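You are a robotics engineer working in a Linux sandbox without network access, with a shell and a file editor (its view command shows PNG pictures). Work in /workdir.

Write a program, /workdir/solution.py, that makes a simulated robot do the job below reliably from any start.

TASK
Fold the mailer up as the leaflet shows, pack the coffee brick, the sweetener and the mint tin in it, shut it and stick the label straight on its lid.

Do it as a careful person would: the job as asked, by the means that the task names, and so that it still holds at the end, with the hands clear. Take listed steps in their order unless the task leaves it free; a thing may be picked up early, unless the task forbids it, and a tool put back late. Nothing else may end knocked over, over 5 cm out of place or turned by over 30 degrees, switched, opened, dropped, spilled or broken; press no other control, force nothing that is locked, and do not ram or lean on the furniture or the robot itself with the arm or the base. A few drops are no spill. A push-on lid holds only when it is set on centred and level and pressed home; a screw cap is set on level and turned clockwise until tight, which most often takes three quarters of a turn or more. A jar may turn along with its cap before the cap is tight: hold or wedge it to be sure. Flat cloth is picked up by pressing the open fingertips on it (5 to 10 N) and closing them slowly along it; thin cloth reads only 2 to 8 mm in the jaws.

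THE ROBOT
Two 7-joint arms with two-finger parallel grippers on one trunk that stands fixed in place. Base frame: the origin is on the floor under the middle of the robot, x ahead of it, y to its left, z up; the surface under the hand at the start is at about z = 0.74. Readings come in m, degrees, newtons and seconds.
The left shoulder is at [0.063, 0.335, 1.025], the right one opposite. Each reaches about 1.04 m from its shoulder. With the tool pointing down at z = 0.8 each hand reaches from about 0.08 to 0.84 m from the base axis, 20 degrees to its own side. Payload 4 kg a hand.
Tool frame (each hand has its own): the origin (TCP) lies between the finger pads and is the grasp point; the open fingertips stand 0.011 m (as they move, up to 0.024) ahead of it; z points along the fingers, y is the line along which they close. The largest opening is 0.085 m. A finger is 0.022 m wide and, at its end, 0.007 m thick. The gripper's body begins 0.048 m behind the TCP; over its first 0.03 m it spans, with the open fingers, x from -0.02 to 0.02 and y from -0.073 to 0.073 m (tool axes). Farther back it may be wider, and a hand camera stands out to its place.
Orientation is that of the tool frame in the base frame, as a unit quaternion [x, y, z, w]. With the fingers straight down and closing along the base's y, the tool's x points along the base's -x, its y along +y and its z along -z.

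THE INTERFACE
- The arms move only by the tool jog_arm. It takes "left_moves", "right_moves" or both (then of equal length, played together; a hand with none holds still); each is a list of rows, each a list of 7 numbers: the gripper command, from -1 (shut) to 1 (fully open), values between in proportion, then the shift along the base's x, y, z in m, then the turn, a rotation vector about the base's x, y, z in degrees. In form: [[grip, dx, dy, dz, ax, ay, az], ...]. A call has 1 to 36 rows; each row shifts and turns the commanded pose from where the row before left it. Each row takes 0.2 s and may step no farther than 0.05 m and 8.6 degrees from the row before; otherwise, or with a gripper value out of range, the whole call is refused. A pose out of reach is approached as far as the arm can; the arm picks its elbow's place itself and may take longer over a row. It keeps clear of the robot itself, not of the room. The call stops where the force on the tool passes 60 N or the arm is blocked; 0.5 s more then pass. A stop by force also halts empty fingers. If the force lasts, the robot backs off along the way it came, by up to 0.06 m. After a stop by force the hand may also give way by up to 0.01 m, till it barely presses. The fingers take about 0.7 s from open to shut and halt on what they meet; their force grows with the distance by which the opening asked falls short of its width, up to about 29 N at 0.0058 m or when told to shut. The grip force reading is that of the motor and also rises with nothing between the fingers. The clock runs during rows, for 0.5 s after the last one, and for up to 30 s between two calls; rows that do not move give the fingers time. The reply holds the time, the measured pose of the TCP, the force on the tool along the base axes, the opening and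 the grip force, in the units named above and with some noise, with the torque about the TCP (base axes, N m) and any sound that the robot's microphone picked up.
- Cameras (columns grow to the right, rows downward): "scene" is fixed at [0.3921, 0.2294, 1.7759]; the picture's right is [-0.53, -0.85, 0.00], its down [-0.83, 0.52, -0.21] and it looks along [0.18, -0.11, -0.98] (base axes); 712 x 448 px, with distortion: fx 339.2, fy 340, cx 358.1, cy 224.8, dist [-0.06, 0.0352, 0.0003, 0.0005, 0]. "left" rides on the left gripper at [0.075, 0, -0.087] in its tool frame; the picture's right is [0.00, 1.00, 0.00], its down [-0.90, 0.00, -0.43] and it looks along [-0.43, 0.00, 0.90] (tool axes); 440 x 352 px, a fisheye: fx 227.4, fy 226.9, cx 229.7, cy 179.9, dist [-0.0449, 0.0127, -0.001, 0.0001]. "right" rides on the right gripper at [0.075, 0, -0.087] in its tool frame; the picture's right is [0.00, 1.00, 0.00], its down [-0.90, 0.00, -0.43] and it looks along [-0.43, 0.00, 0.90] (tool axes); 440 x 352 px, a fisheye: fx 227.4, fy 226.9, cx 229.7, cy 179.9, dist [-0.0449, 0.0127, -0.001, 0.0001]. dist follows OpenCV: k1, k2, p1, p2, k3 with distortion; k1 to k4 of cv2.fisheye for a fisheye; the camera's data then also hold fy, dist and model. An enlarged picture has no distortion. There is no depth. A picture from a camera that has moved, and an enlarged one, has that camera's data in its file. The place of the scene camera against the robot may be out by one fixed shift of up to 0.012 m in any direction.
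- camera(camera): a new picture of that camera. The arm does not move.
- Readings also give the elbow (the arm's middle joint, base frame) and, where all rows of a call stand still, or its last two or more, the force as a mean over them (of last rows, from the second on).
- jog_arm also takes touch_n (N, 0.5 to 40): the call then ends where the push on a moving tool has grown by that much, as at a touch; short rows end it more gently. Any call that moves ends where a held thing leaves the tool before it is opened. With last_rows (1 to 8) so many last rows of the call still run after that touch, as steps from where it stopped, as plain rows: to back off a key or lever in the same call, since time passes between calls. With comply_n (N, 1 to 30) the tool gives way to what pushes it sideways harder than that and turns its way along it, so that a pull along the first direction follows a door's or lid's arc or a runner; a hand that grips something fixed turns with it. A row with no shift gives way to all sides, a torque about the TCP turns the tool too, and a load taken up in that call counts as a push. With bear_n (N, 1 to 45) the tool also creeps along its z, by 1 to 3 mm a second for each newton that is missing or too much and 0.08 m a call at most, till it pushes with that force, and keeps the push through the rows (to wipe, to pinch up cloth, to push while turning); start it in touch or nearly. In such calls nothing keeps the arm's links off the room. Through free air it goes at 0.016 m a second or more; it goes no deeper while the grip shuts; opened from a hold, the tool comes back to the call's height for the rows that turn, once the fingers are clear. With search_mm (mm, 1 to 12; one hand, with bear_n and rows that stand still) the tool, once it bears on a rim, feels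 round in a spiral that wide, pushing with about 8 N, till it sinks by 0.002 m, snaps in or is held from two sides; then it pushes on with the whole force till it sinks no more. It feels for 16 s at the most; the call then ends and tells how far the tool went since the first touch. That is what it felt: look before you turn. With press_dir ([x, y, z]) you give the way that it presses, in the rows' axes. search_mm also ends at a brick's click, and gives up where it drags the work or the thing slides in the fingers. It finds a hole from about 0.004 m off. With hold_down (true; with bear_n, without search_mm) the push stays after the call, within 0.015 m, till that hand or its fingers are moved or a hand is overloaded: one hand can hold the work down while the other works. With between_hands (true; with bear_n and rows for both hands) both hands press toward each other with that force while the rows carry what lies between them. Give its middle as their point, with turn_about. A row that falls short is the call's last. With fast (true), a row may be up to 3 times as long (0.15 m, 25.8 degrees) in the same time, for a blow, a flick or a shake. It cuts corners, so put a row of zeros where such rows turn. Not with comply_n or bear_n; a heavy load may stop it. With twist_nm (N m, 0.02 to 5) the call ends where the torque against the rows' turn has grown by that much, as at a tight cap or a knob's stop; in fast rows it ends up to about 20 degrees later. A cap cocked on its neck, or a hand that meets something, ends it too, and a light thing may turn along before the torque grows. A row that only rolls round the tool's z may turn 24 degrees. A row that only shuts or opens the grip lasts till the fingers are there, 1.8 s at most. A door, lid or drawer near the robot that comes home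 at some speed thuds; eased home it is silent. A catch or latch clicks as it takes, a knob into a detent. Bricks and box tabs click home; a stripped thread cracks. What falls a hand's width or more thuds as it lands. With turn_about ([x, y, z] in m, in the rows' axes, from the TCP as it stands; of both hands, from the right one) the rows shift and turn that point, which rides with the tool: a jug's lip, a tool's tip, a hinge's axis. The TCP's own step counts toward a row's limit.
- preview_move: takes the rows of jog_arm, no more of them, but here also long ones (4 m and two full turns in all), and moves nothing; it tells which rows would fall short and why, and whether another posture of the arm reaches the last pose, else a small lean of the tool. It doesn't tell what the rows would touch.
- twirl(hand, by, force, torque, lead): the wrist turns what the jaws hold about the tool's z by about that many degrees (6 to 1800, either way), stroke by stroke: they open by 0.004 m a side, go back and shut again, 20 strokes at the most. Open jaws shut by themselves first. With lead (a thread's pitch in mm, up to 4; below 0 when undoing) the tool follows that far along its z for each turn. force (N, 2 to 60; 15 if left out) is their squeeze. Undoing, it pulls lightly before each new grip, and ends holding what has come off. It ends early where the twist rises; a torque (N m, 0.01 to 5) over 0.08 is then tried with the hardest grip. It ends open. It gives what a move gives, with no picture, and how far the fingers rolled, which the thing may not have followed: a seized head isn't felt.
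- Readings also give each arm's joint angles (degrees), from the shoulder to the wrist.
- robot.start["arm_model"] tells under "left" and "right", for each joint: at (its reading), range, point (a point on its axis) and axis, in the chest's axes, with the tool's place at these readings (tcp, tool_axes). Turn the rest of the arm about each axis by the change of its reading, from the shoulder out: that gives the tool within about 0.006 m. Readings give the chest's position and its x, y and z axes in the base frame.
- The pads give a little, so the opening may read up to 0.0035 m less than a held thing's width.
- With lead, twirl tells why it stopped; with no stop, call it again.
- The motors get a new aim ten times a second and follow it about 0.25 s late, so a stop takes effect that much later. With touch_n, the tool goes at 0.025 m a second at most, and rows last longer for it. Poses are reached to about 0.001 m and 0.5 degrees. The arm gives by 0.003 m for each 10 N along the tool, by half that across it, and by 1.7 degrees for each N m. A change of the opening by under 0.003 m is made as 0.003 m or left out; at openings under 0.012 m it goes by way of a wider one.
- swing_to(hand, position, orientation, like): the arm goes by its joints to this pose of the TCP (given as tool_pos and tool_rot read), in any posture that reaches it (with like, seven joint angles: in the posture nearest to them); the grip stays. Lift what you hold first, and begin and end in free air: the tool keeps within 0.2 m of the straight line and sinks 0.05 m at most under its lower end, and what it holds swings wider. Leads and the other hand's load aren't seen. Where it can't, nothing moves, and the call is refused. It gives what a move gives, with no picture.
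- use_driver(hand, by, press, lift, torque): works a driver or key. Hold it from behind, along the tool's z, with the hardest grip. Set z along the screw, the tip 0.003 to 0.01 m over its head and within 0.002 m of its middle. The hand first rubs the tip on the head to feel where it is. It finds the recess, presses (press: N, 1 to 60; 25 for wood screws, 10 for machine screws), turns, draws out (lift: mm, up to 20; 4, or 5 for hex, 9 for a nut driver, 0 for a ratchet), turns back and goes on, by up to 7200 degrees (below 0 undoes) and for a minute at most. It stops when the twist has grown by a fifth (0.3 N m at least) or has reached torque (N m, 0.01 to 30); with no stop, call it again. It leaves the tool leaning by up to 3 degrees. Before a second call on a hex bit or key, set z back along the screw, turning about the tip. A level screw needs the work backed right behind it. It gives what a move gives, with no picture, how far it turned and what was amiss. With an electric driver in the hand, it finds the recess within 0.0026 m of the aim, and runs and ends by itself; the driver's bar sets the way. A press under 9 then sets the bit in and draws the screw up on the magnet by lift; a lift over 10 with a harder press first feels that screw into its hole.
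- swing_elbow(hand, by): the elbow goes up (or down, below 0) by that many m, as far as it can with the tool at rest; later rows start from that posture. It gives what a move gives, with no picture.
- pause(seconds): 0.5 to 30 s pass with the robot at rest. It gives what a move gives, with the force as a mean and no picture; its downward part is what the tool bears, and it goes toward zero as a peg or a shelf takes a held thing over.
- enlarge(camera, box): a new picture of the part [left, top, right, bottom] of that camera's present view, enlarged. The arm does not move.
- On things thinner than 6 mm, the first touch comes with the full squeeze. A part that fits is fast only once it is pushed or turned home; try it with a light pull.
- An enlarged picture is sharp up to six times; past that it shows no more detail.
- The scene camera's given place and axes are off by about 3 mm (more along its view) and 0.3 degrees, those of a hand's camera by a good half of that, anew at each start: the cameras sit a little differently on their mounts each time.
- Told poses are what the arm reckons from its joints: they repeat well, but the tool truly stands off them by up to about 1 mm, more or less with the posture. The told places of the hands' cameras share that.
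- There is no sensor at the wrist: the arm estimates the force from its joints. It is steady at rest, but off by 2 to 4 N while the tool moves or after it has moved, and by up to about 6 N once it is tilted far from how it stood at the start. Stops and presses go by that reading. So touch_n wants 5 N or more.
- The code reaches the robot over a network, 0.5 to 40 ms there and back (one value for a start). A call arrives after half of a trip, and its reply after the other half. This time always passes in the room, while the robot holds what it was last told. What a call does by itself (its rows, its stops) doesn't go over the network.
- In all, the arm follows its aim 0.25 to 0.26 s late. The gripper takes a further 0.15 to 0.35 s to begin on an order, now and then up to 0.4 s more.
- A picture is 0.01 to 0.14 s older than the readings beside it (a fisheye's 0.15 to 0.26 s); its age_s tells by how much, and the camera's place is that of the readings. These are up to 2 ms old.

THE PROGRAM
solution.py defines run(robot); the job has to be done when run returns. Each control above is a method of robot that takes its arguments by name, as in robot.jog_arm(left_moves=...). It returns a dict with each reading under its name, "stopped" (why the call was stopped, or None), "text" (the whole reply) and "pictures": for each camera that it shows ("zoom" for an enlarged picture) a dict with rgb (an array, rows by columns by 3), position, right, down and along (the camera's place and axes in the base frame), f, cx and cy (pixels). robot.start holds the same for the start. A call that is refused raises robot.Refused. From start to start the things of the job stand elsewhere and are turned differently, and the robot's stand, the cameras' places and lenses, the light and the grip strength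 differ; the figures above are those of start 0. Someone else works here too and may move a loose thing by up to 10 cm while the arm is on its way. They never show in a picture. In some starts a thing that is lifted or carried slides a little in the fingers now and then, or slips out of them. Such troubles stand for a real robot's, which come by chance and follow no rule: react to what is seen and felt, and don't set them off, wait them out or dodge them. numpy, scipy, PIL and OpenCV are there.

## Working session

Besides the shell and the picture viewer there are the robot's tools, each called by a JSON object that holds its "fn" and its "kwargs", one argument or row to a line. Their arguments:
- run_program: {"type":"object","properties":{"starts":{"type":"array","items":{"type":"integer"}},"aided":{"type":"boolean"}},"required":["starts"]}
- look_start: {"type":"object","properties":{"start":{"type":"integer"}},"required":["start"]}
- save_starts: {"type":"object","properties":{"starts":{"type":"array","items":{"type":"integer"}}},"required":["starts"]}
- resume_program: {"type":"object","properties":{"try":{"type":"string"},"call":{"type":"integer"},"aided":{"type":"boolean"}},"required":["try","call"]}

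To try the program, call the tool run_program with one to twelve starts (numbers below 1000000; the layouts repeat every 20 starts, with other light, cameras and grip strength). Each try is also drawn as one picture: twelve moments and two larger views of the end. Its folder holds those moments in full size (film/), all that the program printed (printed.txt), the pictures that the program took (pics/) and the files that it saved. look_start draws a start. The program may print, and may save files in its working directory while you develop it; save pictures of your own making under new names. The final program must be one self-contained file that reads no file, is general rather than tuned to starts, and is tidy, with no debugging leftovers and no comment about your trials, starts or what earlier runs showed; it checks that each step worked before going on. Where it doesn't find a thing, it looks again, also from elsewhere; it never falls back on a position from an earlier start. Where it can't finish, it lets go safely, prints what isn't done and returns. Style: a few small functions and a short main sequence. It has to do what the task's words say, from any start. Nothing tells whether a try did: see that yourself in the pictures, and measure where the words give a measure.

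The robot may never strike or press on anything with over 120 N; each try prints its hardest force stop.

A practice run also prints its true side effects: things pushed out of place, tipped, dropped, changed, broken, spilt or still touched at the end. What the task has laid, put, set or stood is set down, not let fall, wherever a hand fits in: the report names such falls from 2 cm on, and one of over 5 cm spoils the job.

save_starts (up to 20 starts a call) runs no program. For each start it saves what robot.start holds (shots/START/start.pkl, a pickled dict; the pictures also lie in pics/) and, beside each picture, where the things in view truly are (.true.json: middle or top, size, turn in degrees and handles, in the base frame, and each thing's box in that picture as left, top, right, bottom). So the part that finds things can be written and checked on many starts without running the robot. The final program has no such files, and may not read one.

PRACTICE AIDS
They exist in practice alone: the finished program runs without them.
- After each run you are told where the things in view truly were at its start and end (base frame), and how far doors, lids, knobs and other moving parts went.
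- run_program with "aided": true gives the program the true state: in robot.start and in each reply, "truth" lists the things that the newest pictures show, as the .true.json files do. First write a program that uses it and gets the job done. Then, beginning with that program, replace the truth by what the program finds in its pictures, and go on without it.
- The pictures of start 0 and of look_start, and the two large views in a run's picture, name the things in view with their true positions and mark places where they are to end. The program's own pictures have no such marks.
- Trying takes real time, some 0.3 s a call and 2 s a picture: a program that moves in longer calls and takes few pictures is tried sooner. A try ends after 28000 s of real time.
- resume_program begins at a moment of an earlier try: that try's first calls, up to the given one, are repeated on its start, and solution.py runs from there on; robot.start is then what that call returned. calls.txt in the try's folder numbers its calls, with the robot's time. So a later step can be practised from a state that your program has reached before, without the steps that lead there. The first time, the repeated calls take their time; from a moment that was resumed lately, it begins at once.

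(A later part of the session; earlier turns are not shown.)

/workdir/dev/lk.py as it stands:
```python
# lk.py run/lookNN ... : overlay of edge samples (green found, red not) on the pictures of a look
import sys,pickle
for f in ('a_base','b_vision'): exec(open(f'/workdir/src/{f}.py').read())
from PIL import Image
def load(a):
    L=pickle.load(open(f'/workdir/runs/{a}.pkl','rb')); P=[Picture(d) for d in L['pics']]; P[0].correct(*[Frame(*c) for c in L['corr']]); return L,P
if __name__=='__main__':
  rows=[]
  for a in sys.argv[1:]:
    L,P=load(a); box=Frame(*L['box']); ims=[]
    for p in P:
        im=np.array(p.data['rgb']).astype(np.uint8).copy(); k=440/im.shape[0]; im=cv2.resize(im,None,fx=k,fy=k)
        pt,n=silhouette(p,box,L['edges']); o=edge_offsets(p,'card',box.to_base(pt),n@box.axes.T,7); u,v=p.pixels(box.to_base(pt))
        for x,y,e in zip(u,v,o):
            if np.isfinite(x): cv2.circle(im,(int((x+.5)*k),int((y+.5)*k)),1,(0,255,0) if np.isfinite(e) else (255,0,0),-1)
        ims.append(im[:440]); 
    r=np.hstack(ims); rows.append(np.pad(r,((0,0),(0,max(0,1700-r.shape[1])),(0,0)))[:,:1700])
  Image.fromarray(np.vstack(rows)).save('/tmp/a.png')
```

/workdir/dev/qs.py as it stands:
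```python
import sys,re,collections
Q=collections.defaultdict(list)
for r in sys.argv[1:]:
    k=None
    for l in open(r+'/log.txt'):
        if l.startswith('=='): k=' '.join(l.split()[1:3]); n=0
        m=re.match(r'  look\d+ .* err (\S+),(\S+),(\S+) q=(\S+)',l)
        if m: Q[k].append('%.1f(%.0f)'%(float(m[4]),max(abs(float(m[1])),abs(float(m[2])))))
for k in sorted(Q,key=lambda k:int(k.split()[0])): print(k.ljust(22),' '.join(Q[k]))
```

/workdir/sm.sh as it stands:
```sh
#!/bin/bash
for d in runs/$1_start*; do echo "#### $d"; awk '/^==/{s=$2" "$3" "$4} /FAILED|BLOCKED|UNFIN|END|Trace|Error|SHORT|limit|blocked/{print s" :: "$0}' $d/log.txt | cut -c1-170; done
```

{"fn": "run_program", "kwargs": {
  "starts": [57,22,33,38],
  "aided": true
}}

```text
start 57: the program ran to its end; ended at 22 s after 14 calls; force stops 0; side effects: none; picture: runs/085_start57/film.png
truly, at the start (base frame, m): mailer middle [0.586, 0.1, 0.741], turned -94.0 degrees; coffee brick middle [0.427, 0.331, 0.751], turned 68.0 degrees; mailer inside top [0.59, 0.1, 0.743], turned -94.0 degrees; sweetener middle [0.53, 0.426, 0.75], turned -144.0 degrees; mint tin middle [0.754, 0.308, 0.75], turned -78.0 degrees; label middle [0.488, -0.298, 0.815], turned -86.0 degrees; mailer left inner wall middle [0.6, 0.313, 0.741], turned to 0.0 degrees (shut 90.0, open 0.0); mailer left front ear middle [0.495, 0.236, 0.741], turned to -0.0 degrees (shut 90.0, open 0.0); mailer left wall top middle [0.597, 0.276, 0.741], turned to 0.0 degrees (shut 90.0, open 0.0); mailer right front ear middle [0.479, -0.023, 0.741], turned to -0.0 degrees (shut 90.0, open 0.0); mailer left outer wall middle [0.595, 0.238, 0.741], turned to 0.0 degrees (shut 90.0, open 0.0); mailer right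 inner wall middle [0.573, -0.113, 0.741], turned to 0.0 degrees (shut 90.0, open 0.0); mailer right wall top middle [0.575, -0.075, 0.741], turned to 0.0 degrees (shut 90.0, open 0.0); mailer right outer wall middle [0.578, -0.038, 0.741], turned to 0.0 degrees (shut 90.0, open 0.0); label feeder middle [0.524, -0.295, 0.777], turned -86.0 degrees; mailer front wall middle [0.486, 0.107, 0.741], turned to 0.0 degrees (shut 90.0, open 0.0)
truly, at the end (base frame, m): mailer middle [0.586, 0.1, 0.741], turned -94.0 degrees; coffee brick middle [0.427, 0.331, 0.751], turned 68.0 degrees; mailer inside top [0.59, 0.1, 0.743], turned -94.0 degrees; sweetener middle [0.53, 0.426, 0.75], turned -144.0 degrees; mint tin middle [0.754, 0.308, 0.75], turned -78.0 degrees; label middle [0.488, -0.298, 0.815], turned -86.0 degrees; label feeder middle [0.524, -0.295, 0.777], turned -86.0 degrees; mailer right front ear middle [0.479, -0.023, 0.741], turned to -0.0 degrees (shut 90.0, open 0.0); mailer left front ear middle [0.495, 0.236, 0.741], turned to -0.0 degrees (shut 90.0, open 0.0); mailer right inner wall middle [0.573, -0.113, 0.741], turned to 0.0 degrees (shut 90.0, open 0.0); mailer right wall top middle [0.575, -0.075, 0.741], turned to 0.0 degrees (shut 90.0, open 0.0); mailer right outer wall middle [0.578, -0.038, 0.741], turned to 0.0 degrees (shut 90.0, open 0.0); mailer left inner wall middle [0.6, 0.313, 0.741], turned to 0.0 degrees (shut 90.0, open 0.0); mailer left wall top middle [0.597, 0.276, 0.741], turned to 0.0 degrees (shut 90.0, open 0.0); mailer left outer wall middle [0.595, 0.238, 0.741], turned to 0.0 degrees (shut 90.0, open 0.0); purple coffee capsule middle [0.495, -0.42, 0.762], turned -90.0 degrees
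truly, parts that move: mailer left inner wall turns from 90 (shut) to 0 (open) degrees: 0 at the start, 0 to 0 on the way, 0 at the end; mailer left front ear turns from 90 (shut) to 0 (open) degrees: -0 at the start, -0 to -0 on the way, -0 at the end; mailer left wall top turns from 90 (shut) to 0 (open) degrees: 0 at the start, 0 to 0 on the way, 0 at the end; mailer right front ear turns from 90 (shut) to 0 (open) degrees: -0 at the start, -0 to -0 on the way, -0 at the end; mailer left outer wall turns from 90 (shut) to 0 (open) degrees: 0 at the start, 0 to 0 on the way, 0 at the end; mailer right inner wall turns from 90 (shut) to 0 (open) degrees: 0 at the start, 0 to 0 on the way, 0 at the end; mailer right wall top turns from 90 (shut) to 0 (open) degrees: 0 at the start, 0 to 0 on the way, 0 at the end; mailer right outer wall turns from 90 (shut) to 0 (open) degrees: 0 at the start, 0 to 0 on the way, 0 at the end

start 22: the program ran to its end; ended at 354 s after 162 calls; force stops 0; side effects: parcel left side is still touched; parcel left inner is still touched; picture: runs/085_start22/film.png
truly, at the start (base frame, m): mailer middle [0.445, -0.063, 0.741], turned -80.0 degrees; coffee brick middle [0.381, 0.233, 0.751], turned -73.0 degrees; mailer inside top [0.449, -0.063, 0.743], turned -80.0 degrees; sweetener middle [0.478, 0.256, 0.75], turned 18.0 degrees; mint tin middle [0.58, 0.189, 0.75], turned -108.0 degrees; label middle [0.611, -0.319, 0.815], turned -100.0 degrees; mailer right front ear middle [0.37, -0.209, 0.741], turned to -0.0 degrees (shut 90.0, open 0.0); mailer right outer wall middle [0.469, -0.199, 0.741], turned to 0.0 degrees (shut 90.0, open 0.0); mailer left inner wall middle [0.407, 0.146, 0.741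], turned to 0.0 degrees (shut 90.0, open 0.0); mailer right wall top middle [0.476, -0.236, 0.741], turned to 0.0 degrees (shut 90.0, open 0.0); mailer right inner wall middle [0.483, -0.273, 0.741], turned to 0.0 degrees (shut 90.0, open 0.0); mailer left wall top middle [0.414, 0.11, 0.741], turned to 0.0 degrees (shut 90.0, open 0.0); mailer front wall middle [0.346, -0.081, 0.741], turned to 0.0 degrees (shut 90.0, open 0.0); mailer left back ear middle [0.52, 0.082, 0.741], turned to 0.0 degrees (shut 90.0, open 0.0); mailer right back ear middle [0.566, -0.174, 0.741], turned to 0.0 degrees (shut 90.0, open 0.0); mailer left outer wall middle [0.42, 0.073, 0.741], turned to 0.0 degrees (shut 90.0, open 0.0)
truly, at the end (base frame, m): mailer middle [0.472, 0.349, 0.956], turned -12.0 degrees; coffee brick middle [0.378, 0.264, 0.751], turned -66.0 degrees; mailer inside top [0.473, 0.353, 0.956], turned -12.0 degrees; sweetener middle [0.485, 0.265, 0.75], turned 16.0 degrees; mint tin middle [0.58, 0.189, 0.75], turned -108.0 degrees; label middle [0.611, -0.319, 0.815], turned -100.0 degrees; mailer left outer wall middle [0.394, 0.383, 1.025], turned to 88.9 degrees (shut 90.0, open 0.0); mailer left inner wall middle [0.414, 0.383, 1.025], turned to 118.0 degrees (shut 90.0, open 0.0); mailer left wall top middle [0.411, 0.397, 1.055], turned to 36.5 degrees (shut 90.0, open 0.0); mailer left front ear middle [0.396, 0.349, 1.037], turned to 89.6 degrees (shut 90.0, open 0.0); mailer front wall middle [0.487, 0.303, 1.013], turned to 91.0 degrees (shut 90.0, open 0.0); mailer left lid wing middle [0.425, 0.483, 1.084], turned to -1.3 degrees (shut 90.0, open 0.0); mailer back wall middle [0.488, 0.422, 0.956], turned to 90.8 degrees (shut 90.0, open 0.0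); mailer lid middle [0.531, 0.459, 1.038], turned to 0.1 degrees (shut 90.0, open 0.0); mailer right inner wall middle [0.574, 0.344, 0.948], turned to 88.1 degrees (shut 90.0, open 0.0); mailer right wall top middle [0.593, 0.356, 0.974], turned to 91.4 degrees (shut 90.0, open 0.0)
truly, parts that move: mailer right front ear turns from 90 (shut) to 0 (open) degrees: -0 at the start, -34.2 to 157.7 on the way, 89.6 at the end; mailer right outer wall turns from 90 (shut) to 0 (open) degrees: 0 at the start, 0 to 90.4 on the way, 89.6 at the end; mailer left inner wall turns from 90 (shut) to 0 (open) degrees: 0 at the start, 0 to 122.1 on the way, 118 at the end; mailer right wall top turns from 90 (shut) to 0 (open) degrees: 0 at the start, 0 to 94.1 on the way, 91.4 at the end; mailer right inner wall turns from 90 (shut) to 0 (open) degrees: 0 at the start, 0 to 120.8 on the way, 88.1 at the end; mailer left wall top turns from 90 (shut) to 0 (open) degrees: 0 at the start, -0.7 to 55.1 on the way, 36.5 at the end; mailer front wall turns from 90 (shut) to 0 (open) degrees: 0 at the start, 0 to 107.8 on the way, 91 at the end; mailer left back ear turns from 90 (shut) to 0 (open) degrees: 0 at the start, -22.5 to 90.1 on the way, 89.6 at the end

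start 33: the program ran to its end; ended at 705 s after 326 calls; force stops 0; side effects: none; picture: runs/085_start33/film.png
truly, at the start (base frame, m): mailer middle [0.376, 0.137, 0.741], turned -121.0 degrees; coffee brick middle [0.3, 0.373, 0.751], turned -34.0 degrees; mailer inside top [0.38, 0.135, 0.743], turned -121.0 degrees; sweetener middle [0.622, 0.334, 0.75], turned 10.0 degrees; mint tin middle [0.608, 0.255, 0.75], turned -82.0 degrees; label middle [0.518, -0.302, 0.815], turned -65.0 degrees; mailer right back ear middle [0.394, -0.026, 0.741], turned to 0.0 degrees (shut 90.0, open 0.0); mailer right outer wall middle [0.305, 0.019, 0.741], turned to 0.0 degrees (shut 90.0, open 0.0); mailer right wall top middle [0.285, -0.013, 0.741], turned to 0.0 degrees (shut 90.0, open 0.0); mailer right inner wall middle [0.266, -0.045, 0.741], turned to 0.0 degrees (shut 90.0, open 0.0); mailer back wall middle [0.463, 0.084, 0.741], turned to -0.0 degrees (shut 90.0, open 0.0); mailer right lid wing middle [0.487, -0.069, 0.741], turned to 0.0 degrees (shut 90.0, open 0.0); mailer left inner wall middle [0.487, 0.319, 0.741], turned to 0.0 degrees (shut 90.0, open 0.0); mailer right front ear middle [0.224, 0.078, 0.741], turned to -0.0 degrees (shut 90.0, open 0.0); mailer lid middle [0.548, 0.033, 0.741], turned to -0.0 degrees (shut 90.0, open 0.0); mailer left wall top middle [0.468, 0.287, 0.741], turned to 0.0 degrees (shut 90.0, open 0.0)
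truly, at the end (base frame, m): mailer middle [0.51, 0.033, 0.741], turned -90.0 degrees; label middle [0.51, 0.032, 0.81], turned -90.0 degrees; green coffee capsule middle [0.43, -0.42, 0.762], turned -23.0 degrees; purple coffee capsule middle [0.345, -0.42, 0.762], turned -90.0 degrees; purple coffee capsule middle [0.43, -0.505, 0.762], turned 4.0 degrees; green coffee capsule middle [0.345, -0.505, 0.762], turned 71.0 degrees; label feeder middle [0.551, -0.287, 0.777], turned -65.0 degrees; pod tier middle [0.56, -0.45, 0.755], turned -90.0 degrees; mailer left wall top middle [0.509, 0.133, 0.81], turned to 94.2 degrees (shut 90.0, open 0.0); spacer sleeve middle [0.355, -0.59, 0.756], turned -90.0 degrees; mailer left outer wall middle [0.509, 0.136, 0.776], turned to 89.6 degrees (shut 90.0, open 0.0); mailer left lid wing middle [0.51, 0.125, 0.782], turned to 89.2 degrees (shut 90.0, open 0.0); mailer left inner wall middle [0.509, 0.129, 0.776], turned to 85.2 degrees (shut 90.0, open 0.0); pod tower base middle [0.495, -0.625, 0.799], turned -90.0 degrees; tower knob middle [0.355, -0.66, 0.761], turned -90.0 degrees; mailer right wall top middle [0.51, -0.067, 0.811], turned to 81.2 degrees (shut 90.0, open 0.0)
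truly, parts that move: mailer right back ear turns from 90 (shut) to 0 (open) degrees: 0 at the start, -24.3 to 90.1 on the way, 89.6 at the end; mailer right outer wall turns from 90 (shut) to 0 (open) degrees: 0 at the start, 0 to 90.4 on the way, 89.7 at the end; mailer right wall top turns from 90 (shut) to 0 (open) degrees: 0 at the start, 0 to 85.3 on the way, 81.2 at the end; mailer right inner wall turns from 90 (shut) to 0 (open) degrees: 0 at the start, 0 to 120.7 on the way, 98.2 at the end; mailer back wall turns from 90 (shut) to 0 (open) degrees: -0 at the start, -0.1 to 148 on the way, 90.5 at the end; mailer right lid wing turns from 90 (shut) to 0 (open) degrees: 0 at the start, -1.4 to 102.7 on the way, 89.2 at the end; mailer left inner wall turns from 90 (shut) to 0 (open) degrees: 0 at the start, 0 to 101.4 on the way, 85.2 at the end; mailer right front ear turns from 90 (shut) to 0 (open) degrees: -0 at the start, -33.9 to 158.4 on the way, 89.6 at the end

start 38: the program ran to its end; ended at 372 s after 164 calls; force stops 1, the hardest at 62 N; side effects: none; picture: runs/085_start38/film.png
truly, at the start (base frame, m): mailer middle [0.441, -0.119, 0.741], turned -77.0 degrees; coffee brick middle [0.401, 0.195, 0.751], turned -144.0 degrees; mailer inside top [0.445, -0.118, 0.743], turned -77.0 degrees; sweetener middle [0.546, 0.201, 0.75], turned 81.0 degrees; mint tin middle [0.795, 0.146, 0.75], turned -99.0 degrees; label middle [0.506, -0.435, 0.815], turned -91.0 degrees; mailer left back ear middle [0.508, 0.031, 0.741], turned to 0.0 degrees (shut 90.0, open 0.0); mailer left lid wing middle [0.61, 0.043, 0.741], turned to 0.0 degrees (shut 90.0, open 0.0); mailer left inner wall middle [0.392, 0.088, 0.741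], turned to 0.0 degrees (shut 90.0, open 0.0); mailer right outer wall middle [0.474, -0.253, 0.741], turned to 0.0 degrees (shut 90.0, open 0.0); mailer left wall top middle [0.4, 0.052, 0.741], turned to 0.0 degrees (shut 90.0, open 0.0); mailer right wall top middle [0.482, -0.29, 0.741], turned to 0.0 degrees (shut 90.0, open 0.0); mailer left outer wall middle [0.409, 0.015, 0.741], turned to 0.0 degrees (shut 90.0, open 0.0); mailer right inner wall middle [0.491, -0.326, 0.741], turned to 0.0 degrees (shut 90.0, open 0.0); mailer right back ear middle [0.569, -0.222, 0.741], turned to 0.0 degrees (shut 90.0, open 0.0); mailer right front ear middle [0.375, -0.269, 0.741], turned to -0.0 degrees (shut 90.0, open 0.0)
truly, at the end (base frame, m): mailer middle [0.504, -0.026, 0.741], turned -89.0 degrees; coffee brick middle [0.384, 0.204, 0.751], turned -146.0 degrees; mailer inside top [0.508, -0.026, 0.743], turned -89.0 degrees; sweetener middle [0.573, 0.263, 0.75], turned 77.0 degrees; mint tin middle [0.795, 0.146, 0.75], turned -99.0 degrees; label middle [0.506, -0.435, 0.815], turned -91.0 degrees; label feeder middle [0.541, -0.436, 0.777], turned -91.0 degrees; mailer right inner wall middle [0.506, -0.147, 0.831], turned to 66.1 degrees (shut 90.0, open 0.0); purple coffee capsule middle [0.445, -0.57, 0.762], turned -90.0 degrees; mailer right lid wing middle [0.589, -0.132, 0.877], turned to 53.7 degrees (shut 90.0, open 0.0); green coffee capsule middle [0.53, -0.57, 0.762], turned -23.0 degrees; mailer left inner wall middle [0.499, 0.187, 0.742], turned to 0.1 degrees (shut 90.0, open 0.0); mailer right outer wall middle [0.506, -0.148, 0.771], turned to 57.4 degrees (shut 90.0, open 0.0); mailer right front ear middle [0.468, -0.125, 0.776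], turned to 94.1 degrees (shut 90.0, open 0.0); mailer left front ear middle [0.418, 0.097, 0.774], turned to -31.1 degrees (shut 90.0, open 0.0); mailer left wall top middle [0.5, 0.149, 0.742], turned to -0.1 degrees (shut 90.0, open 0.0)
truly, parts that move: mailer left back ear turns from 90 (shut) to 0 (open) degrees: 0 at the start, -24 to 0.2 on the way, -15.6 at the end; mailer left lid wing turns from 90 (shut) to 0 (open) degrees: 0 at the start, 0 to 0.3 on the way, 0.3 at the end; mailer left inner wall turns from 90 (shut) to 0 (open) degrees: 0 at the start, 0 to 4.8 on the way, 0.1 at the end; mailer right outer wall turns from 90 (shut) to 0 (open) degrees: 0 at the start, -5.3 to 89.9 on the way, 57.4 at the end; mailer left wall top turns from 90 (shut) to 0 (open) degrees: 0 at the start, -0.7 to 3.6 on the way, -0.1 at the end; mailer right wall top turns from 90 (shut) to 0 (open) degrees: 0 at the start, 0 to 22.4 on the way, 7.6 at the end; mailer left outer wall turns from 90 (shut) to 0 (open) degrees: 0 at the start, -8.9 to 1.9 on the way, 0.6 at the end; mailer right inner wall turns from 90 (shut) to 0 (open) degrees: 0 at the start, 0 to 113 on the way, 66.1 at the end
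```

```bash
cd /workdir; ./sm.sh 085; python3 dev/qs.py runs/085_*
```

```text
#### runs/085_start22
18 roll_inner_wall left ::   BLOCKED the hold on the mailer is lost l 101,1,13 e-0,0,0 F2,-1,2 o11.5 j65,45,24,107,-0,16,-49 | r 26,-7,8 e-1,5,17 F1,-2,3 o0.0 j29,50,39,1
18 roll_inner_wall left :: UNFINISHED the mailer does not show
#### runs/085_start33
18 roll_inner_wall left ::   FAILED
21 pack mint ::   FAILED
21 pack mint ::   FAILED
30 press_label #320 :: END t=705
#### runs/085_start38
8 fold_ears right ::   BLOCKED the mailer does not show l 32,-3,9 e5,7,19 F11,-1,33 o0.0 j9,50,-21,102,-38,20,-77 | r 199,1,131 e-1,1,1 F0,-0,1 o0.0 j7,28,-4,100,2,52,-10
12 roll_inner_wall right ::   FAILED
12 roll_inner_wall right ::    STOP #159 stopped in row 21 (right hand): the force on the tool passed its limit at 62 N (the readings are from after th
12 roll_inner_wall right ::   BLOCKED stopped in row 21 (right hand): the force on the tool passed its limit at 62 N (the readings are from after the stop); the commanded
12 place_for_side right :: UNFINISHED debug tries
#### runs/085_start57
0 survey #0 :: UNFINISHED the label does not show
0 survey               1.3(8) 0.9(12) 0.9(2) 0.6(7)
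1 slide_blank          1.1(8) 1.5(3) 0.6(13) 1.6(1) 1.2(1) 1.6(2)
2 crease_front_wall    0.9(3) 0.8(2) 1.0(1) 0.8(2) 0.6(2) 0.6(2)
3 place_for_flap       1.7(3) 1.6(1) 1.2(2)
4 crease_flap          1.4(2) 1.0(3) 1.4(0) 1.1(1) 1.4(1) 0.7(2)
5 raise_lid            1.3(2) 1.3(4) 1.2(1) 1.2(1) 1.6(1) 1.7(1)
6 crease_back_wall     1.4(4) 1.6(1) 1.1(0)
7 place_for_side       1.0(2) 1.5(2) 0.5(3)
8 fold_ears            0.6(3) 0.6(2) 1.0(2) 0.9(2) 0.7(2) 0.0(36) 1.3(2) 0.7(2) 0.8(2)
8 place_for_side       0.5(3)
10 crease_inner_wall   0.7(3) 0.6(2) 0.6(4)
12 roll_inner_wall     1.5(2) 0.4(2) 2.0(1)
13 place_for_side      1.3(3) 1.2(1)
14 fold_ears           1.0(3) 1.1(3) 1.2(1) 1.0(1)
16 crease_inner_wall   0.6(4) 0.8(1)
18 roll_inner_wall     0.0(460) 0.0(460) 1.1(2) 1.3(2)
18 place_for_side      1.0(2)
19 pack                1.7(2)
20 pack                1.6(2)
21 pack                1.8(1) 2.1(2) 1.5(1) 2.3(2) 1.9(1)
22 place_for_lid       2.7(2)
23 fold_flap           2.8(1) 2.2(1)
24 fold_wing           2.2(2)
25 fold_wing           2.4(1) 2.2(2)
26 shut_lid            1.6(1)
29 lay_label           1.7(1)
30 press_label         1.1(1)
```

```bash
cd /workdir; echo '### 22'; sed -n '/== 17 /,$p' runs/085_start22/log.txt | cut -c1-200; echo '### 22 right'; sed -n '/== 12 /,/== 13/p' runs/085_start22/log.txt | cut -c1-200;  echo '### 33'; sed -n '/== 17 /,/== 19/p' runs/085_start33/log.txt | cut -c1-200
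```

```text
### 22
== 17 raise_outer_wall left #142 t=316
    . #143 t=320 l 192,-17,0 e5,1,1 F8,-2,6 o0.0 j21,45,-16,101,19,37,-138
    . #144 t=325 l 175,-17,47 e5,1,-1 F6,0,3 o0.0 j22,41,-18,97,16,45,-137
    . #145 t=329 l 226,-18,121 e-4,-0,1 F1,-0,-2 o0.0 j14,31,-20,99,13,52,-129
  sees True 1.1 1.3 1.3 1.4 | 0.0 0.0 -0.0 0.0 | 1.0 1.0 1.0 1.0 |
== 18 roll_inner_wall left #148 t=329
   STOP #150 stopped in row 20 (left hand): the held thing left the tool; the commanded pose is now the measured one
  BLOCKED the hold on the mailer is lost l 101,1,13 e-0,0,0 F2,-1,2 o11.5 j65,45,24,107,-0,16,-49 | r 26,-7,8 e-1,5,17 F1,-2,3 o0.0 j29,50,39,117,-81,62,-23
    . #151 t=347 l 99,1,290 e-1,0,0 F1,-1,-1 o32.3 j69,21,28,85,6,60,-45 | r 25,-7,289 e-0,1,-1 F-1,-1,-1 o0.0 j42,20,53,98,-48,80,-66
    . #152 t=350 l 490,-79,270 e0,0,0 F0,-1,-1 o32.3 j41,8,57,104,-7,72,-72 | r 270,-70,269 e-0,0,-0 F-1,-1,-0 o0.0 j47,10,65,104,-9,72,-69
  look20 #156 t=350 474,-111,-91 err 0.8,-460.5,-78.7 q=0.00 bw=91 fw=91 lbe=90 lfe=90 liw=118 low=89 lwt=36 riw=88 row=90 rwt=91
    . #157 t=352 l 489,-79,290 e-1,0,0 F-0,-1,-2 o32.3 j42,7,57,101,-6,75,-74 | r 270,-70,290 e0,-0,-0 F1,-1,-1 o0.0 j49,8,67,101,-8,76,-71
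    . #158 t=353 l 489,-80,271 e-1,0,1 F-1,-0,-1 o31.9 j41,8,57,104,-7,72,-72 | r 270,-71,270 e-0,-1,-0 F0,-0,0 o0.0 j48,10,66,104,-9,72,-69
  look21 #162 t=353 474,-111,-91 err 1.8,-459.5,-78.7 q=0.00 bw=91 fw=91 lfe=90 liw=118 low=89 lwt=36 riw=88 rwt=91
UNFINISHED the mailer does not show
### 22 right
== 12 roll_inner_wall right #109 t=224
    . #111 t=239 r 101,2,12 e1,2,7 F3,-4,15 o9.2 j49,39,20,122,-27,2,-4
    . #112 t=242 r 101,2,12 e1,2,7 F5,-10,44 o9.2 j48,39,19,122,-27,2,-4
   TEXT #113 heard: click, click
    . #113 t=245 r 99,2,8 e-2,-0,-4 F3,-11,45 o13.7 j46,40,17,122,-27,1,-3
    . #114 t=246 r 100,3,9 e-0,3,-16 F-2,3,9 o29.6 j47,40,18,122,-27,1,-4
== 13 place_for_side left #114 t=246
### 33
== 17 raise_outer_wall left #144 t=338
    . #145 t=342 l 189,-18,0 e1,-0,1 F8,-1,4 o0.0 j32,41,17,111,-22,31,-89
    . #146 t=347 l 166,-19,47 e-3,-1,-1 F5,-1,-1 o0.0 j37,36,21,108,-19,39,-95
    . #147 t=351 l 228,-18,121 e-2,-0,1 F1,1,1 o0.0 j32,26,24,108,-14,49,-90
  sees True 0.1 0.1 0.0 0.1 | 0.1 0.1 -0.0 -0.0 | 1.0 1.0 1.0 1.0 |
== 18 roll_inner_wall left #150 t=351
    . #152 t=366 l 94,1,22 e-6,1,17 F-1,-9,34 o23.6 j16,42,-32,120,-91,-34,60
    . #153 t=368 l 92,3,11 e-7,3,6 F0,-7,41 o25.6 j17,44,-31,121,-87,-33,57
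    . #154 t=371 l 93,3,11 e0,0,-1 F1,-7,44 o24.8 j17,44,-31,120,-87,-33,57
    . #155 t=374 l 93,3,10 e0,0,-0 F-0,-8,42 o24.4 j17,44,-31,120,-88,-33,58
    . #156 t=377 l 93,3,10 e0,-0,-0 F2,-8,43 o24.0 j17,44,-31,120,-88,-33,59
    . #157 t=380 l 94,3,10 e0,-0,-0 F2,-6,45 o23.2 j16,44,-31,120,-89,-32,60
    . #158 t=383 l 94,3,10 e0,0,-0 F2,-7,42 o22.8 j16,44,-31,120,-89,-32,60
    . #159 t=385 l 99,1,10 e-1,1,-15 F-11,6,10 o30.4 j17,44,-30,120,-92,-33,62
  FAILED
    . #160 t=388 l 106,-3,284 e7,-3,-6 F-0,-1,-2 o30.0 j-7,18,-59,98,-144,-61,117 | r 28,-11,274 e3,-6,-16 F0,-1,-0 o0.0 j-22,30,-59,93,-2,54,-120
    . #161 t=392 l 392,-81,265 e8,-3,-5 F-1,1,-1 o30.0 j-44,9,-40,102,-174,-71,93 | r 379,-75,254 e3,-6,-16 F-1,-1,-0 o0.0 j-53,13,-53,103,12,70,-95
    . #162 t=394 l 385,-78,270 e1,0,-0 F1,0,-1 o30.0 j-43,9,-40,101,-173,-72,91
   swing #163 t=409 -32,8,-26,102,3,71,-85
    . #164 t=410 l 385,-77,270 e1,0,-0 F1,0,-0 o30.0 j-32,8,-26,101,4,72,-85
  look20 #167 t=410 478,-8,-87 err 1.8,-1.2,-0.2 q=1.14 lwt=76 row=90 rwt=82
== 18 place_for_side left #167 t=410
  good coffee brick 307,379 err 7.3,6.2,-0.3
  good sweetener 623,340 err 1.2,6.4,-0.5
  good mint tin 610,254 err 2.0,-1.3,-71.4
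    . #169 t=414 l 392,-59,270 e1,0,-0 F1,0,-0 o30.0 j-32,8,-26,101,4,72,-85 | r 45,-67,139 e-0,1,-1 F-1,0,1 o60.4 j8,36,-46,97,30,60,-152
  look21 #172 t=414 478,-8,-87 err 2.0,-1.2,-0.3 q=1.00 bw=90 fw=91 liw=95 lwt=76 riw=97 row=90 rwt=82 tf=22
    . #173 t=417 r 45,-67,36 e-0,0,1 F-1,0,-0 o2.8 j13,44,-38,104,37,45,-158
    . #174 t=420 r 44,-66,131 e-1,0,1 F-0,0,1 o60.4 j13,34,-39,99,25,56,-151
== 18 roll_inner_wall left #174 t=420
    . #175 t=422 r 54,-5,115 e-1,0,1 F-0,-1,-1 o0.0 j-22,46,-56,108,15,31,-123
  look22 #178 t=422 471,-5,-90 err 2.0,-1.4,-0.2 q=1.32 bw=90 fw=91 liw=95 lwt=76 riw=97 row=90 rwt=82 tf=22
    . #179 t=425 r 24,-4,14 e-1,1,0 F-0,1,-0 o0.0 j-11,55,-45,109,21,17,-125
    . #180 t=426 r 25,-4,8 e-1,3,15 F4,-4,28 o0.0 j-11,56,-44,110,21,15,-124
    . #181 t=427 r 25,-4,8 e-4,6,17 F-1,-0,30 o0.0 j-12,56,-44,111,21,14,-124
    . #183 t=441 l 101,2,13 e2,2,8 F1,-2,17 o9.2 j29,40,-15,121,-93,-24,58
   TEXT #184 heard: click, click
    . #184 t=444 l 101,2,9 e2,2,4 F6,-5,45 o9.2 j29,40,-14,121,-92,-23,57
    . #185 t=446 l 100,1,9 e0,1,-16 F2,4,12 o30.4 j28,40,-15,121,-95,-23,61
== 19 pack coffee brick #185 t=446
```

```bash
cd /workdir; echo '### 38'; sed -n '/== 7 /,$p' runs/085_start38/log.txt | grep -v 'sees True\| good ' | cut -c1-200
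```

```text
### 38
== 7 place_for_side right #75 t=143
    . #77 t=148 l 45,-68,141 e-0,-0,1 F-3,-0,1 o60.5 j64,30,14,94,-8,56,-136 | r 273,12,271 e-1,0,1 F-0,-1,-1 o0.0 j-12,6,-4,102,0,71,-83
  look12 #80 t=148 398,-103,-92 err -0.1,2.9,0.0 q=0.50 bw=87 fw=86 lbe=-20 lfe=-32 rfe=-32 tf=22
    . #81 t=153 l 45,-68,36 e0,-1,1 F-1,-1,1 o2.7 j63,40,12,101,-11,40,-133
    . #82 t=157 l 45,-68,130 e-0,-1,0 F-3,1,1 o60.5 j51,35,15,88,-10,58,-124
== 8 fold_ears right #82 t=157
    . #83 t=159 l 55,-5,115 e-0,-0,1 F-2,1,-1 o0.0 j9,37,-16,100,-33,36,-86 | r 229,-30,132 e-1,-0,2 F2,-0,-0 o0.0 j-1,24,-10,106,5,49,-102
   MOVED sweetener 546,201,750 -> 570,228,750 93.0 0
  look13 #86 t=159 499,-56,-90 err -0.8,2.4,0.4 q=0.70 bw=83 fw=89 lbe=-20 lfe=-32 tf=22
    . #87 t=161 l 24,-5,15 e-1,-0,1 F-1,0,2 o0.0 j11,50,-20,101,-37,22,-79
    . #88 t=163 l 25,-6,9 e-1,1,16 F2,-4,27 o0.0 j10,51,-22,102,-37,20,-77
    . #89 t=163 l 25,-6,9 e-3,4,19 F-1,-2,32 o0.0 j9,51,-22,102,-38,19,-76
    . #92 t=187 r 199,1,131 e-1,1,1 F0,-0,1 o0.0 j7,28,-4,100,2,52,-101
   MOVED sweetener 570,228,750 -> 573,263,750 77.0 0
  look14 #95 t=187 499,-56,-90 err 9.2,-35.6,6.4 q=0.00 bw=89 fw=84 lbe=-20 lfe=-31 rbe=43 rfe=88 rlw=34
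  BLOCKED the mailer does not show l 32,-3,9 e5,7,19 F11,-1,33 o0.0 j9,50,-21,102,-38,20,-77 | r 199,1,131 e-1,1,1 F0,-0,1 o0.0 j7,28,-4,100,2,52,-101
    . #96 t=191 l 28,-11,271 e-5,-8,-19 F-1,-0,1 o0.0 j16,25,-11,87,-28,58,-103 | r 200,1,290 e1,-0,0 F1,0,0 o0.0 j7,19,-3,82,1,79,-100
    . #97 t=195 l 430,-103,252 e-6,-7,-18 F-0,-1,1 o0.0 j-3,7,6,105,-1,70,-82 | r 325,-102,270 e1,-0,0 F1,-0,1 o0.0 j-6,6,3,102,-0,72,-81
  look15 #101 t=195 488,-20,-96 err -0.3,1.6,-0.0 q=1.33 lfe=-31 rbe=43 rlw=34
== 8 place_for_side right #101 t=195
    . #103 t=199 l 46,-68,140 e1,-0,0 F-1,0,-0 o60.5 j34,30,-8,94,5,56,-127 | r 367,-50,270 e1,-0,0 F2,-0,-0 o0.0 j-6,6,3,102,-0,72,-81
  look16 #106 t=199 488,-19,-96 err 0.2,3.1,-0.3 q=0.50 bw=86 fw=84 lbe=-20 lfe=-31 rfe=88 rlw=34 tf=22
    . #107 t=203 l 46,-66,36 e1,1,1 F-2,0,-0 o2.7 j34,40,-7,100,7,40,-129
    . #108 t=206 l 45,-66,131 e0,0,1 F-2,0,-0 o60.5 j36,33,-6,91,4,56,-134
== 8 fold_ears right #108 t=206
    . #109 t=209 l 55,-5,115 e-0,0,1 F-2,1,0 o0.0 j-2,38,-29,102,-21,34,-93 | r 232,-31,130 e2,-1,0 F0,-2,0 o0.0 j7,25,-3,106,2,50,-101
  look17 #112 t=209 499,-32,-90 err -0.4,2.1,0.3 q=0.70 bw=83 fw=89 lbe=-20 lfe=-31 rlw=34 tf=22
    . #113 t=211 l 25,-6,14 e0,-1,0 F-2,-2,1 o0.0 j2,51,-29,103,-20,20,-91
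    . #114 t=212 l 25,-6,9 e-1,1,16 F0,-4,29 o0.0 j2,52,-30,103,-20,18,-90
    . #115 t=213 l 25,-6,9 e-2,3,18 F-2,-3,32 o0.0 j1,52,-30,104,-20,17,-89
    . #118 t=236 r 201,-1,130 e1,-1,-0 F1,-1,2 o0.0 j15,28,4,99,-3,53,-100
  look18 #121 t=236 503,-30,-87 err -0.2,1.9,0.6 q=0.80 bw=79 fw=81 lbe=-20 lfe=-31 rfe=97 rlw=34
== 9 square_walls right #121 t=236
    . #123 t=249 r 251,-21,180 e1,-1,-0 F1,-1,1 o0.0 j-8,25,-2,98,-18,61,-72
== 10 crease_inner_wall right #123 t=249
    . #124 t=252 r 259,-9,0 e5,-1,1 F8,-2,6 o0.0 j9,42,5,106,-6,33,-88
    . #125 t=257 r 242,-9,47 e5,-1,-0 F7,-1,3 o0.0 j12,37,6,104,-5,40,-90
    . #126 t=262 r 231,-21,110 e-4,-1,-0 F-0,-0,-0 o0.0 j14,29,7,103,-4,48,-92
  look19 #129 t=262 503,-28,-87 err 0.4,3.5,0.9 q=0.63 bw=82 fw=89 lbe=-20 lfe=-31 rfe=97 riw=73 rwt=4
== 11 raise_outer_wall right #129 t=262
    . #130 t=266 r 194,-17,0 e7,1,1 F12,-2,8 o0.0 j18,42,7,106,-8,33,-94
    . #131 t=271 r 176,-17,48 e7,1,-0 F6,1,1 o0.0 j21,37,8,104,-7,40,-97
    . #132 t=275 r 227,-19,120 e-3,-1,-0 F0,-2,0 o0.0 j16,28,10,102,-6,50,-90
== 12 roll_inner_wall right #135 t=275
    . #137 t=295 r 95,5,20 e-5,5,15 F-3,-1,31 o82.1 j47,39,23,119,-40,7,11
    . #138 t=298 r 93,6,15 e-7,6,10 F-5,-2,44 o87.5 j46,40,21,119,-41,5,12
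    . #139 t=306 r 97,6,12 e4,0,-3 F0,-1,44 o88.3 j46,40,22,118,-41,6,12
    . #140 t=313 r 98,5,12 e2,-0,-0 F2,-2,45 o88.3 j46,40,21,119,-40,5,12
    . #141 t=316 r 98,5,12 e0,0,0 F3,-2,45 o88.3 j45,40,21,119,-40,5,12
    . #142 t=324 r 98,5,12 e0,-0,-0 F3,-2,43 o88.3 j45,40,20,119,-40,5,11
    . #143 t=332 r 98,6,12 e-0,0,-0 F3,-2,45 o88.3 j45,40,20,119,-40,5,11
    . #144 t=333 r 99,4,13 e-1,4,-12 F-3,10,18 o86.1 j46,40,21,119,-40,5,11
  FAILED
    . #145 t=338 l 25,-12,273 e1,-5,-17 F-3,0,-1 o0.0 j4,25,-25,87,-20,57,-106 | r 101,-5,281 e2,-9,-9 F-0,0,0 o85.3 j81,16,64,101,-10,51,-12
    . #146 t=342 l 414,-88,253 e1,-5,-17 F-2,-0,1 o0.0 j-16,7,-9,104,2,69,-84 | r 348,-130,261 e2,-9,-9 F-1,0,2 o85.3 j60,19,89,106,-19,74,-55
  look20 #149 t=342 501,-26,-88 err 0.3,1.6,0.5 q=1.47 rfe=92 riw=68 rlw=56 row=53
== 12 place_for_side right #149 t=342
== 12 roll_inner_wall right #150 t=342
    . #151 t=346 l 56,-4,115 e1,1,1 F-3,0,-1 o0.0 j-2,38,-28,102,-22,33,-93
  look21 #154 t=346 501,-26,-89 err -0.4,2.3,0.4 q=0.40 bw=73 fw=89 lbe=-19 lfe=-31 tf=26
    . #155 t=348 l 25,-5,15 e0,0,1 F-2,2,1 o0.0 j2,51,-28,103,-23,20,-89
    . #156 t=349 l 25,-4,9 e-1,3,16 F1,-3,30 o0.0 j1,52,-29,104,-23,18,-87
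    . #157 t=350 l 25,-4,9 e-3,6,17 F-1,0,30 o0.0 j0,52,-30,105,-24,17,-87
   STOP #159 stopped in row 21 (right hand): the force on the tool passed its limit at 62 N (the readings are from after th
  BLOCKED stopped in row 21 (right hand): the force on the tool passed its limit at 62 N (the readings are from after the stop); the commanded pose is now the m l 26,-2,9 e-0,0,0 F0,0,5 o0.0 j0,52,-30
    . #160 t=367 l 25,-3,289 e-1,-1,-1 F-2,2,1 o0.0 j3,24,-24,87,-22,57,-106 | r 86,2,287 e-0,0,-3 F1,-2,1 o65.6 j90,24,83,101,-30,54,2
    . #161 t=371 l 406,-91,268 e-2,-1,-2 F-2,-0,1 o0.0 j-16,7,-8,102,1,71,-83 | r 351,-110,267 e-0,-1,-3 F-2,-2,-1 o65.6 j56,31,99,104,-30,84,-41
  look22 #164 t=371 504,-25,-88 err 0.2,1.0,0.9 q=2.00 lfe=-31 rfe=94 riw=66 rlw=54 row=57 rwt=8
== 12 place_for_side right #164 t=371
UNFINISHED debug tries
```

```bash
cd /workdir; ls runs/085_start38/film runs/085_start33/film | tr '\n' ' '; python3 dev/lk.py 085_start38/look13 085_start38/look14 085_start38/look15
```

```text
runs/085_start33/film: 00_0s.png 01_29s.png 02_72s.png 03_100s.png 04_133s.png 05_191s.png 06_247s.png 07_339s.png 08_411s.png 09_491s.png 10_637s.png 11_705s.png  runs/085_start38/film: 00_0s.png 01_26s.png 02_45s.png 03_73s.png 04_100s.png 05_120s.png 06_144s.png 07_171s.png 08_206s.png 09_262s.png 10_324s.png 11_372s.png 
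```

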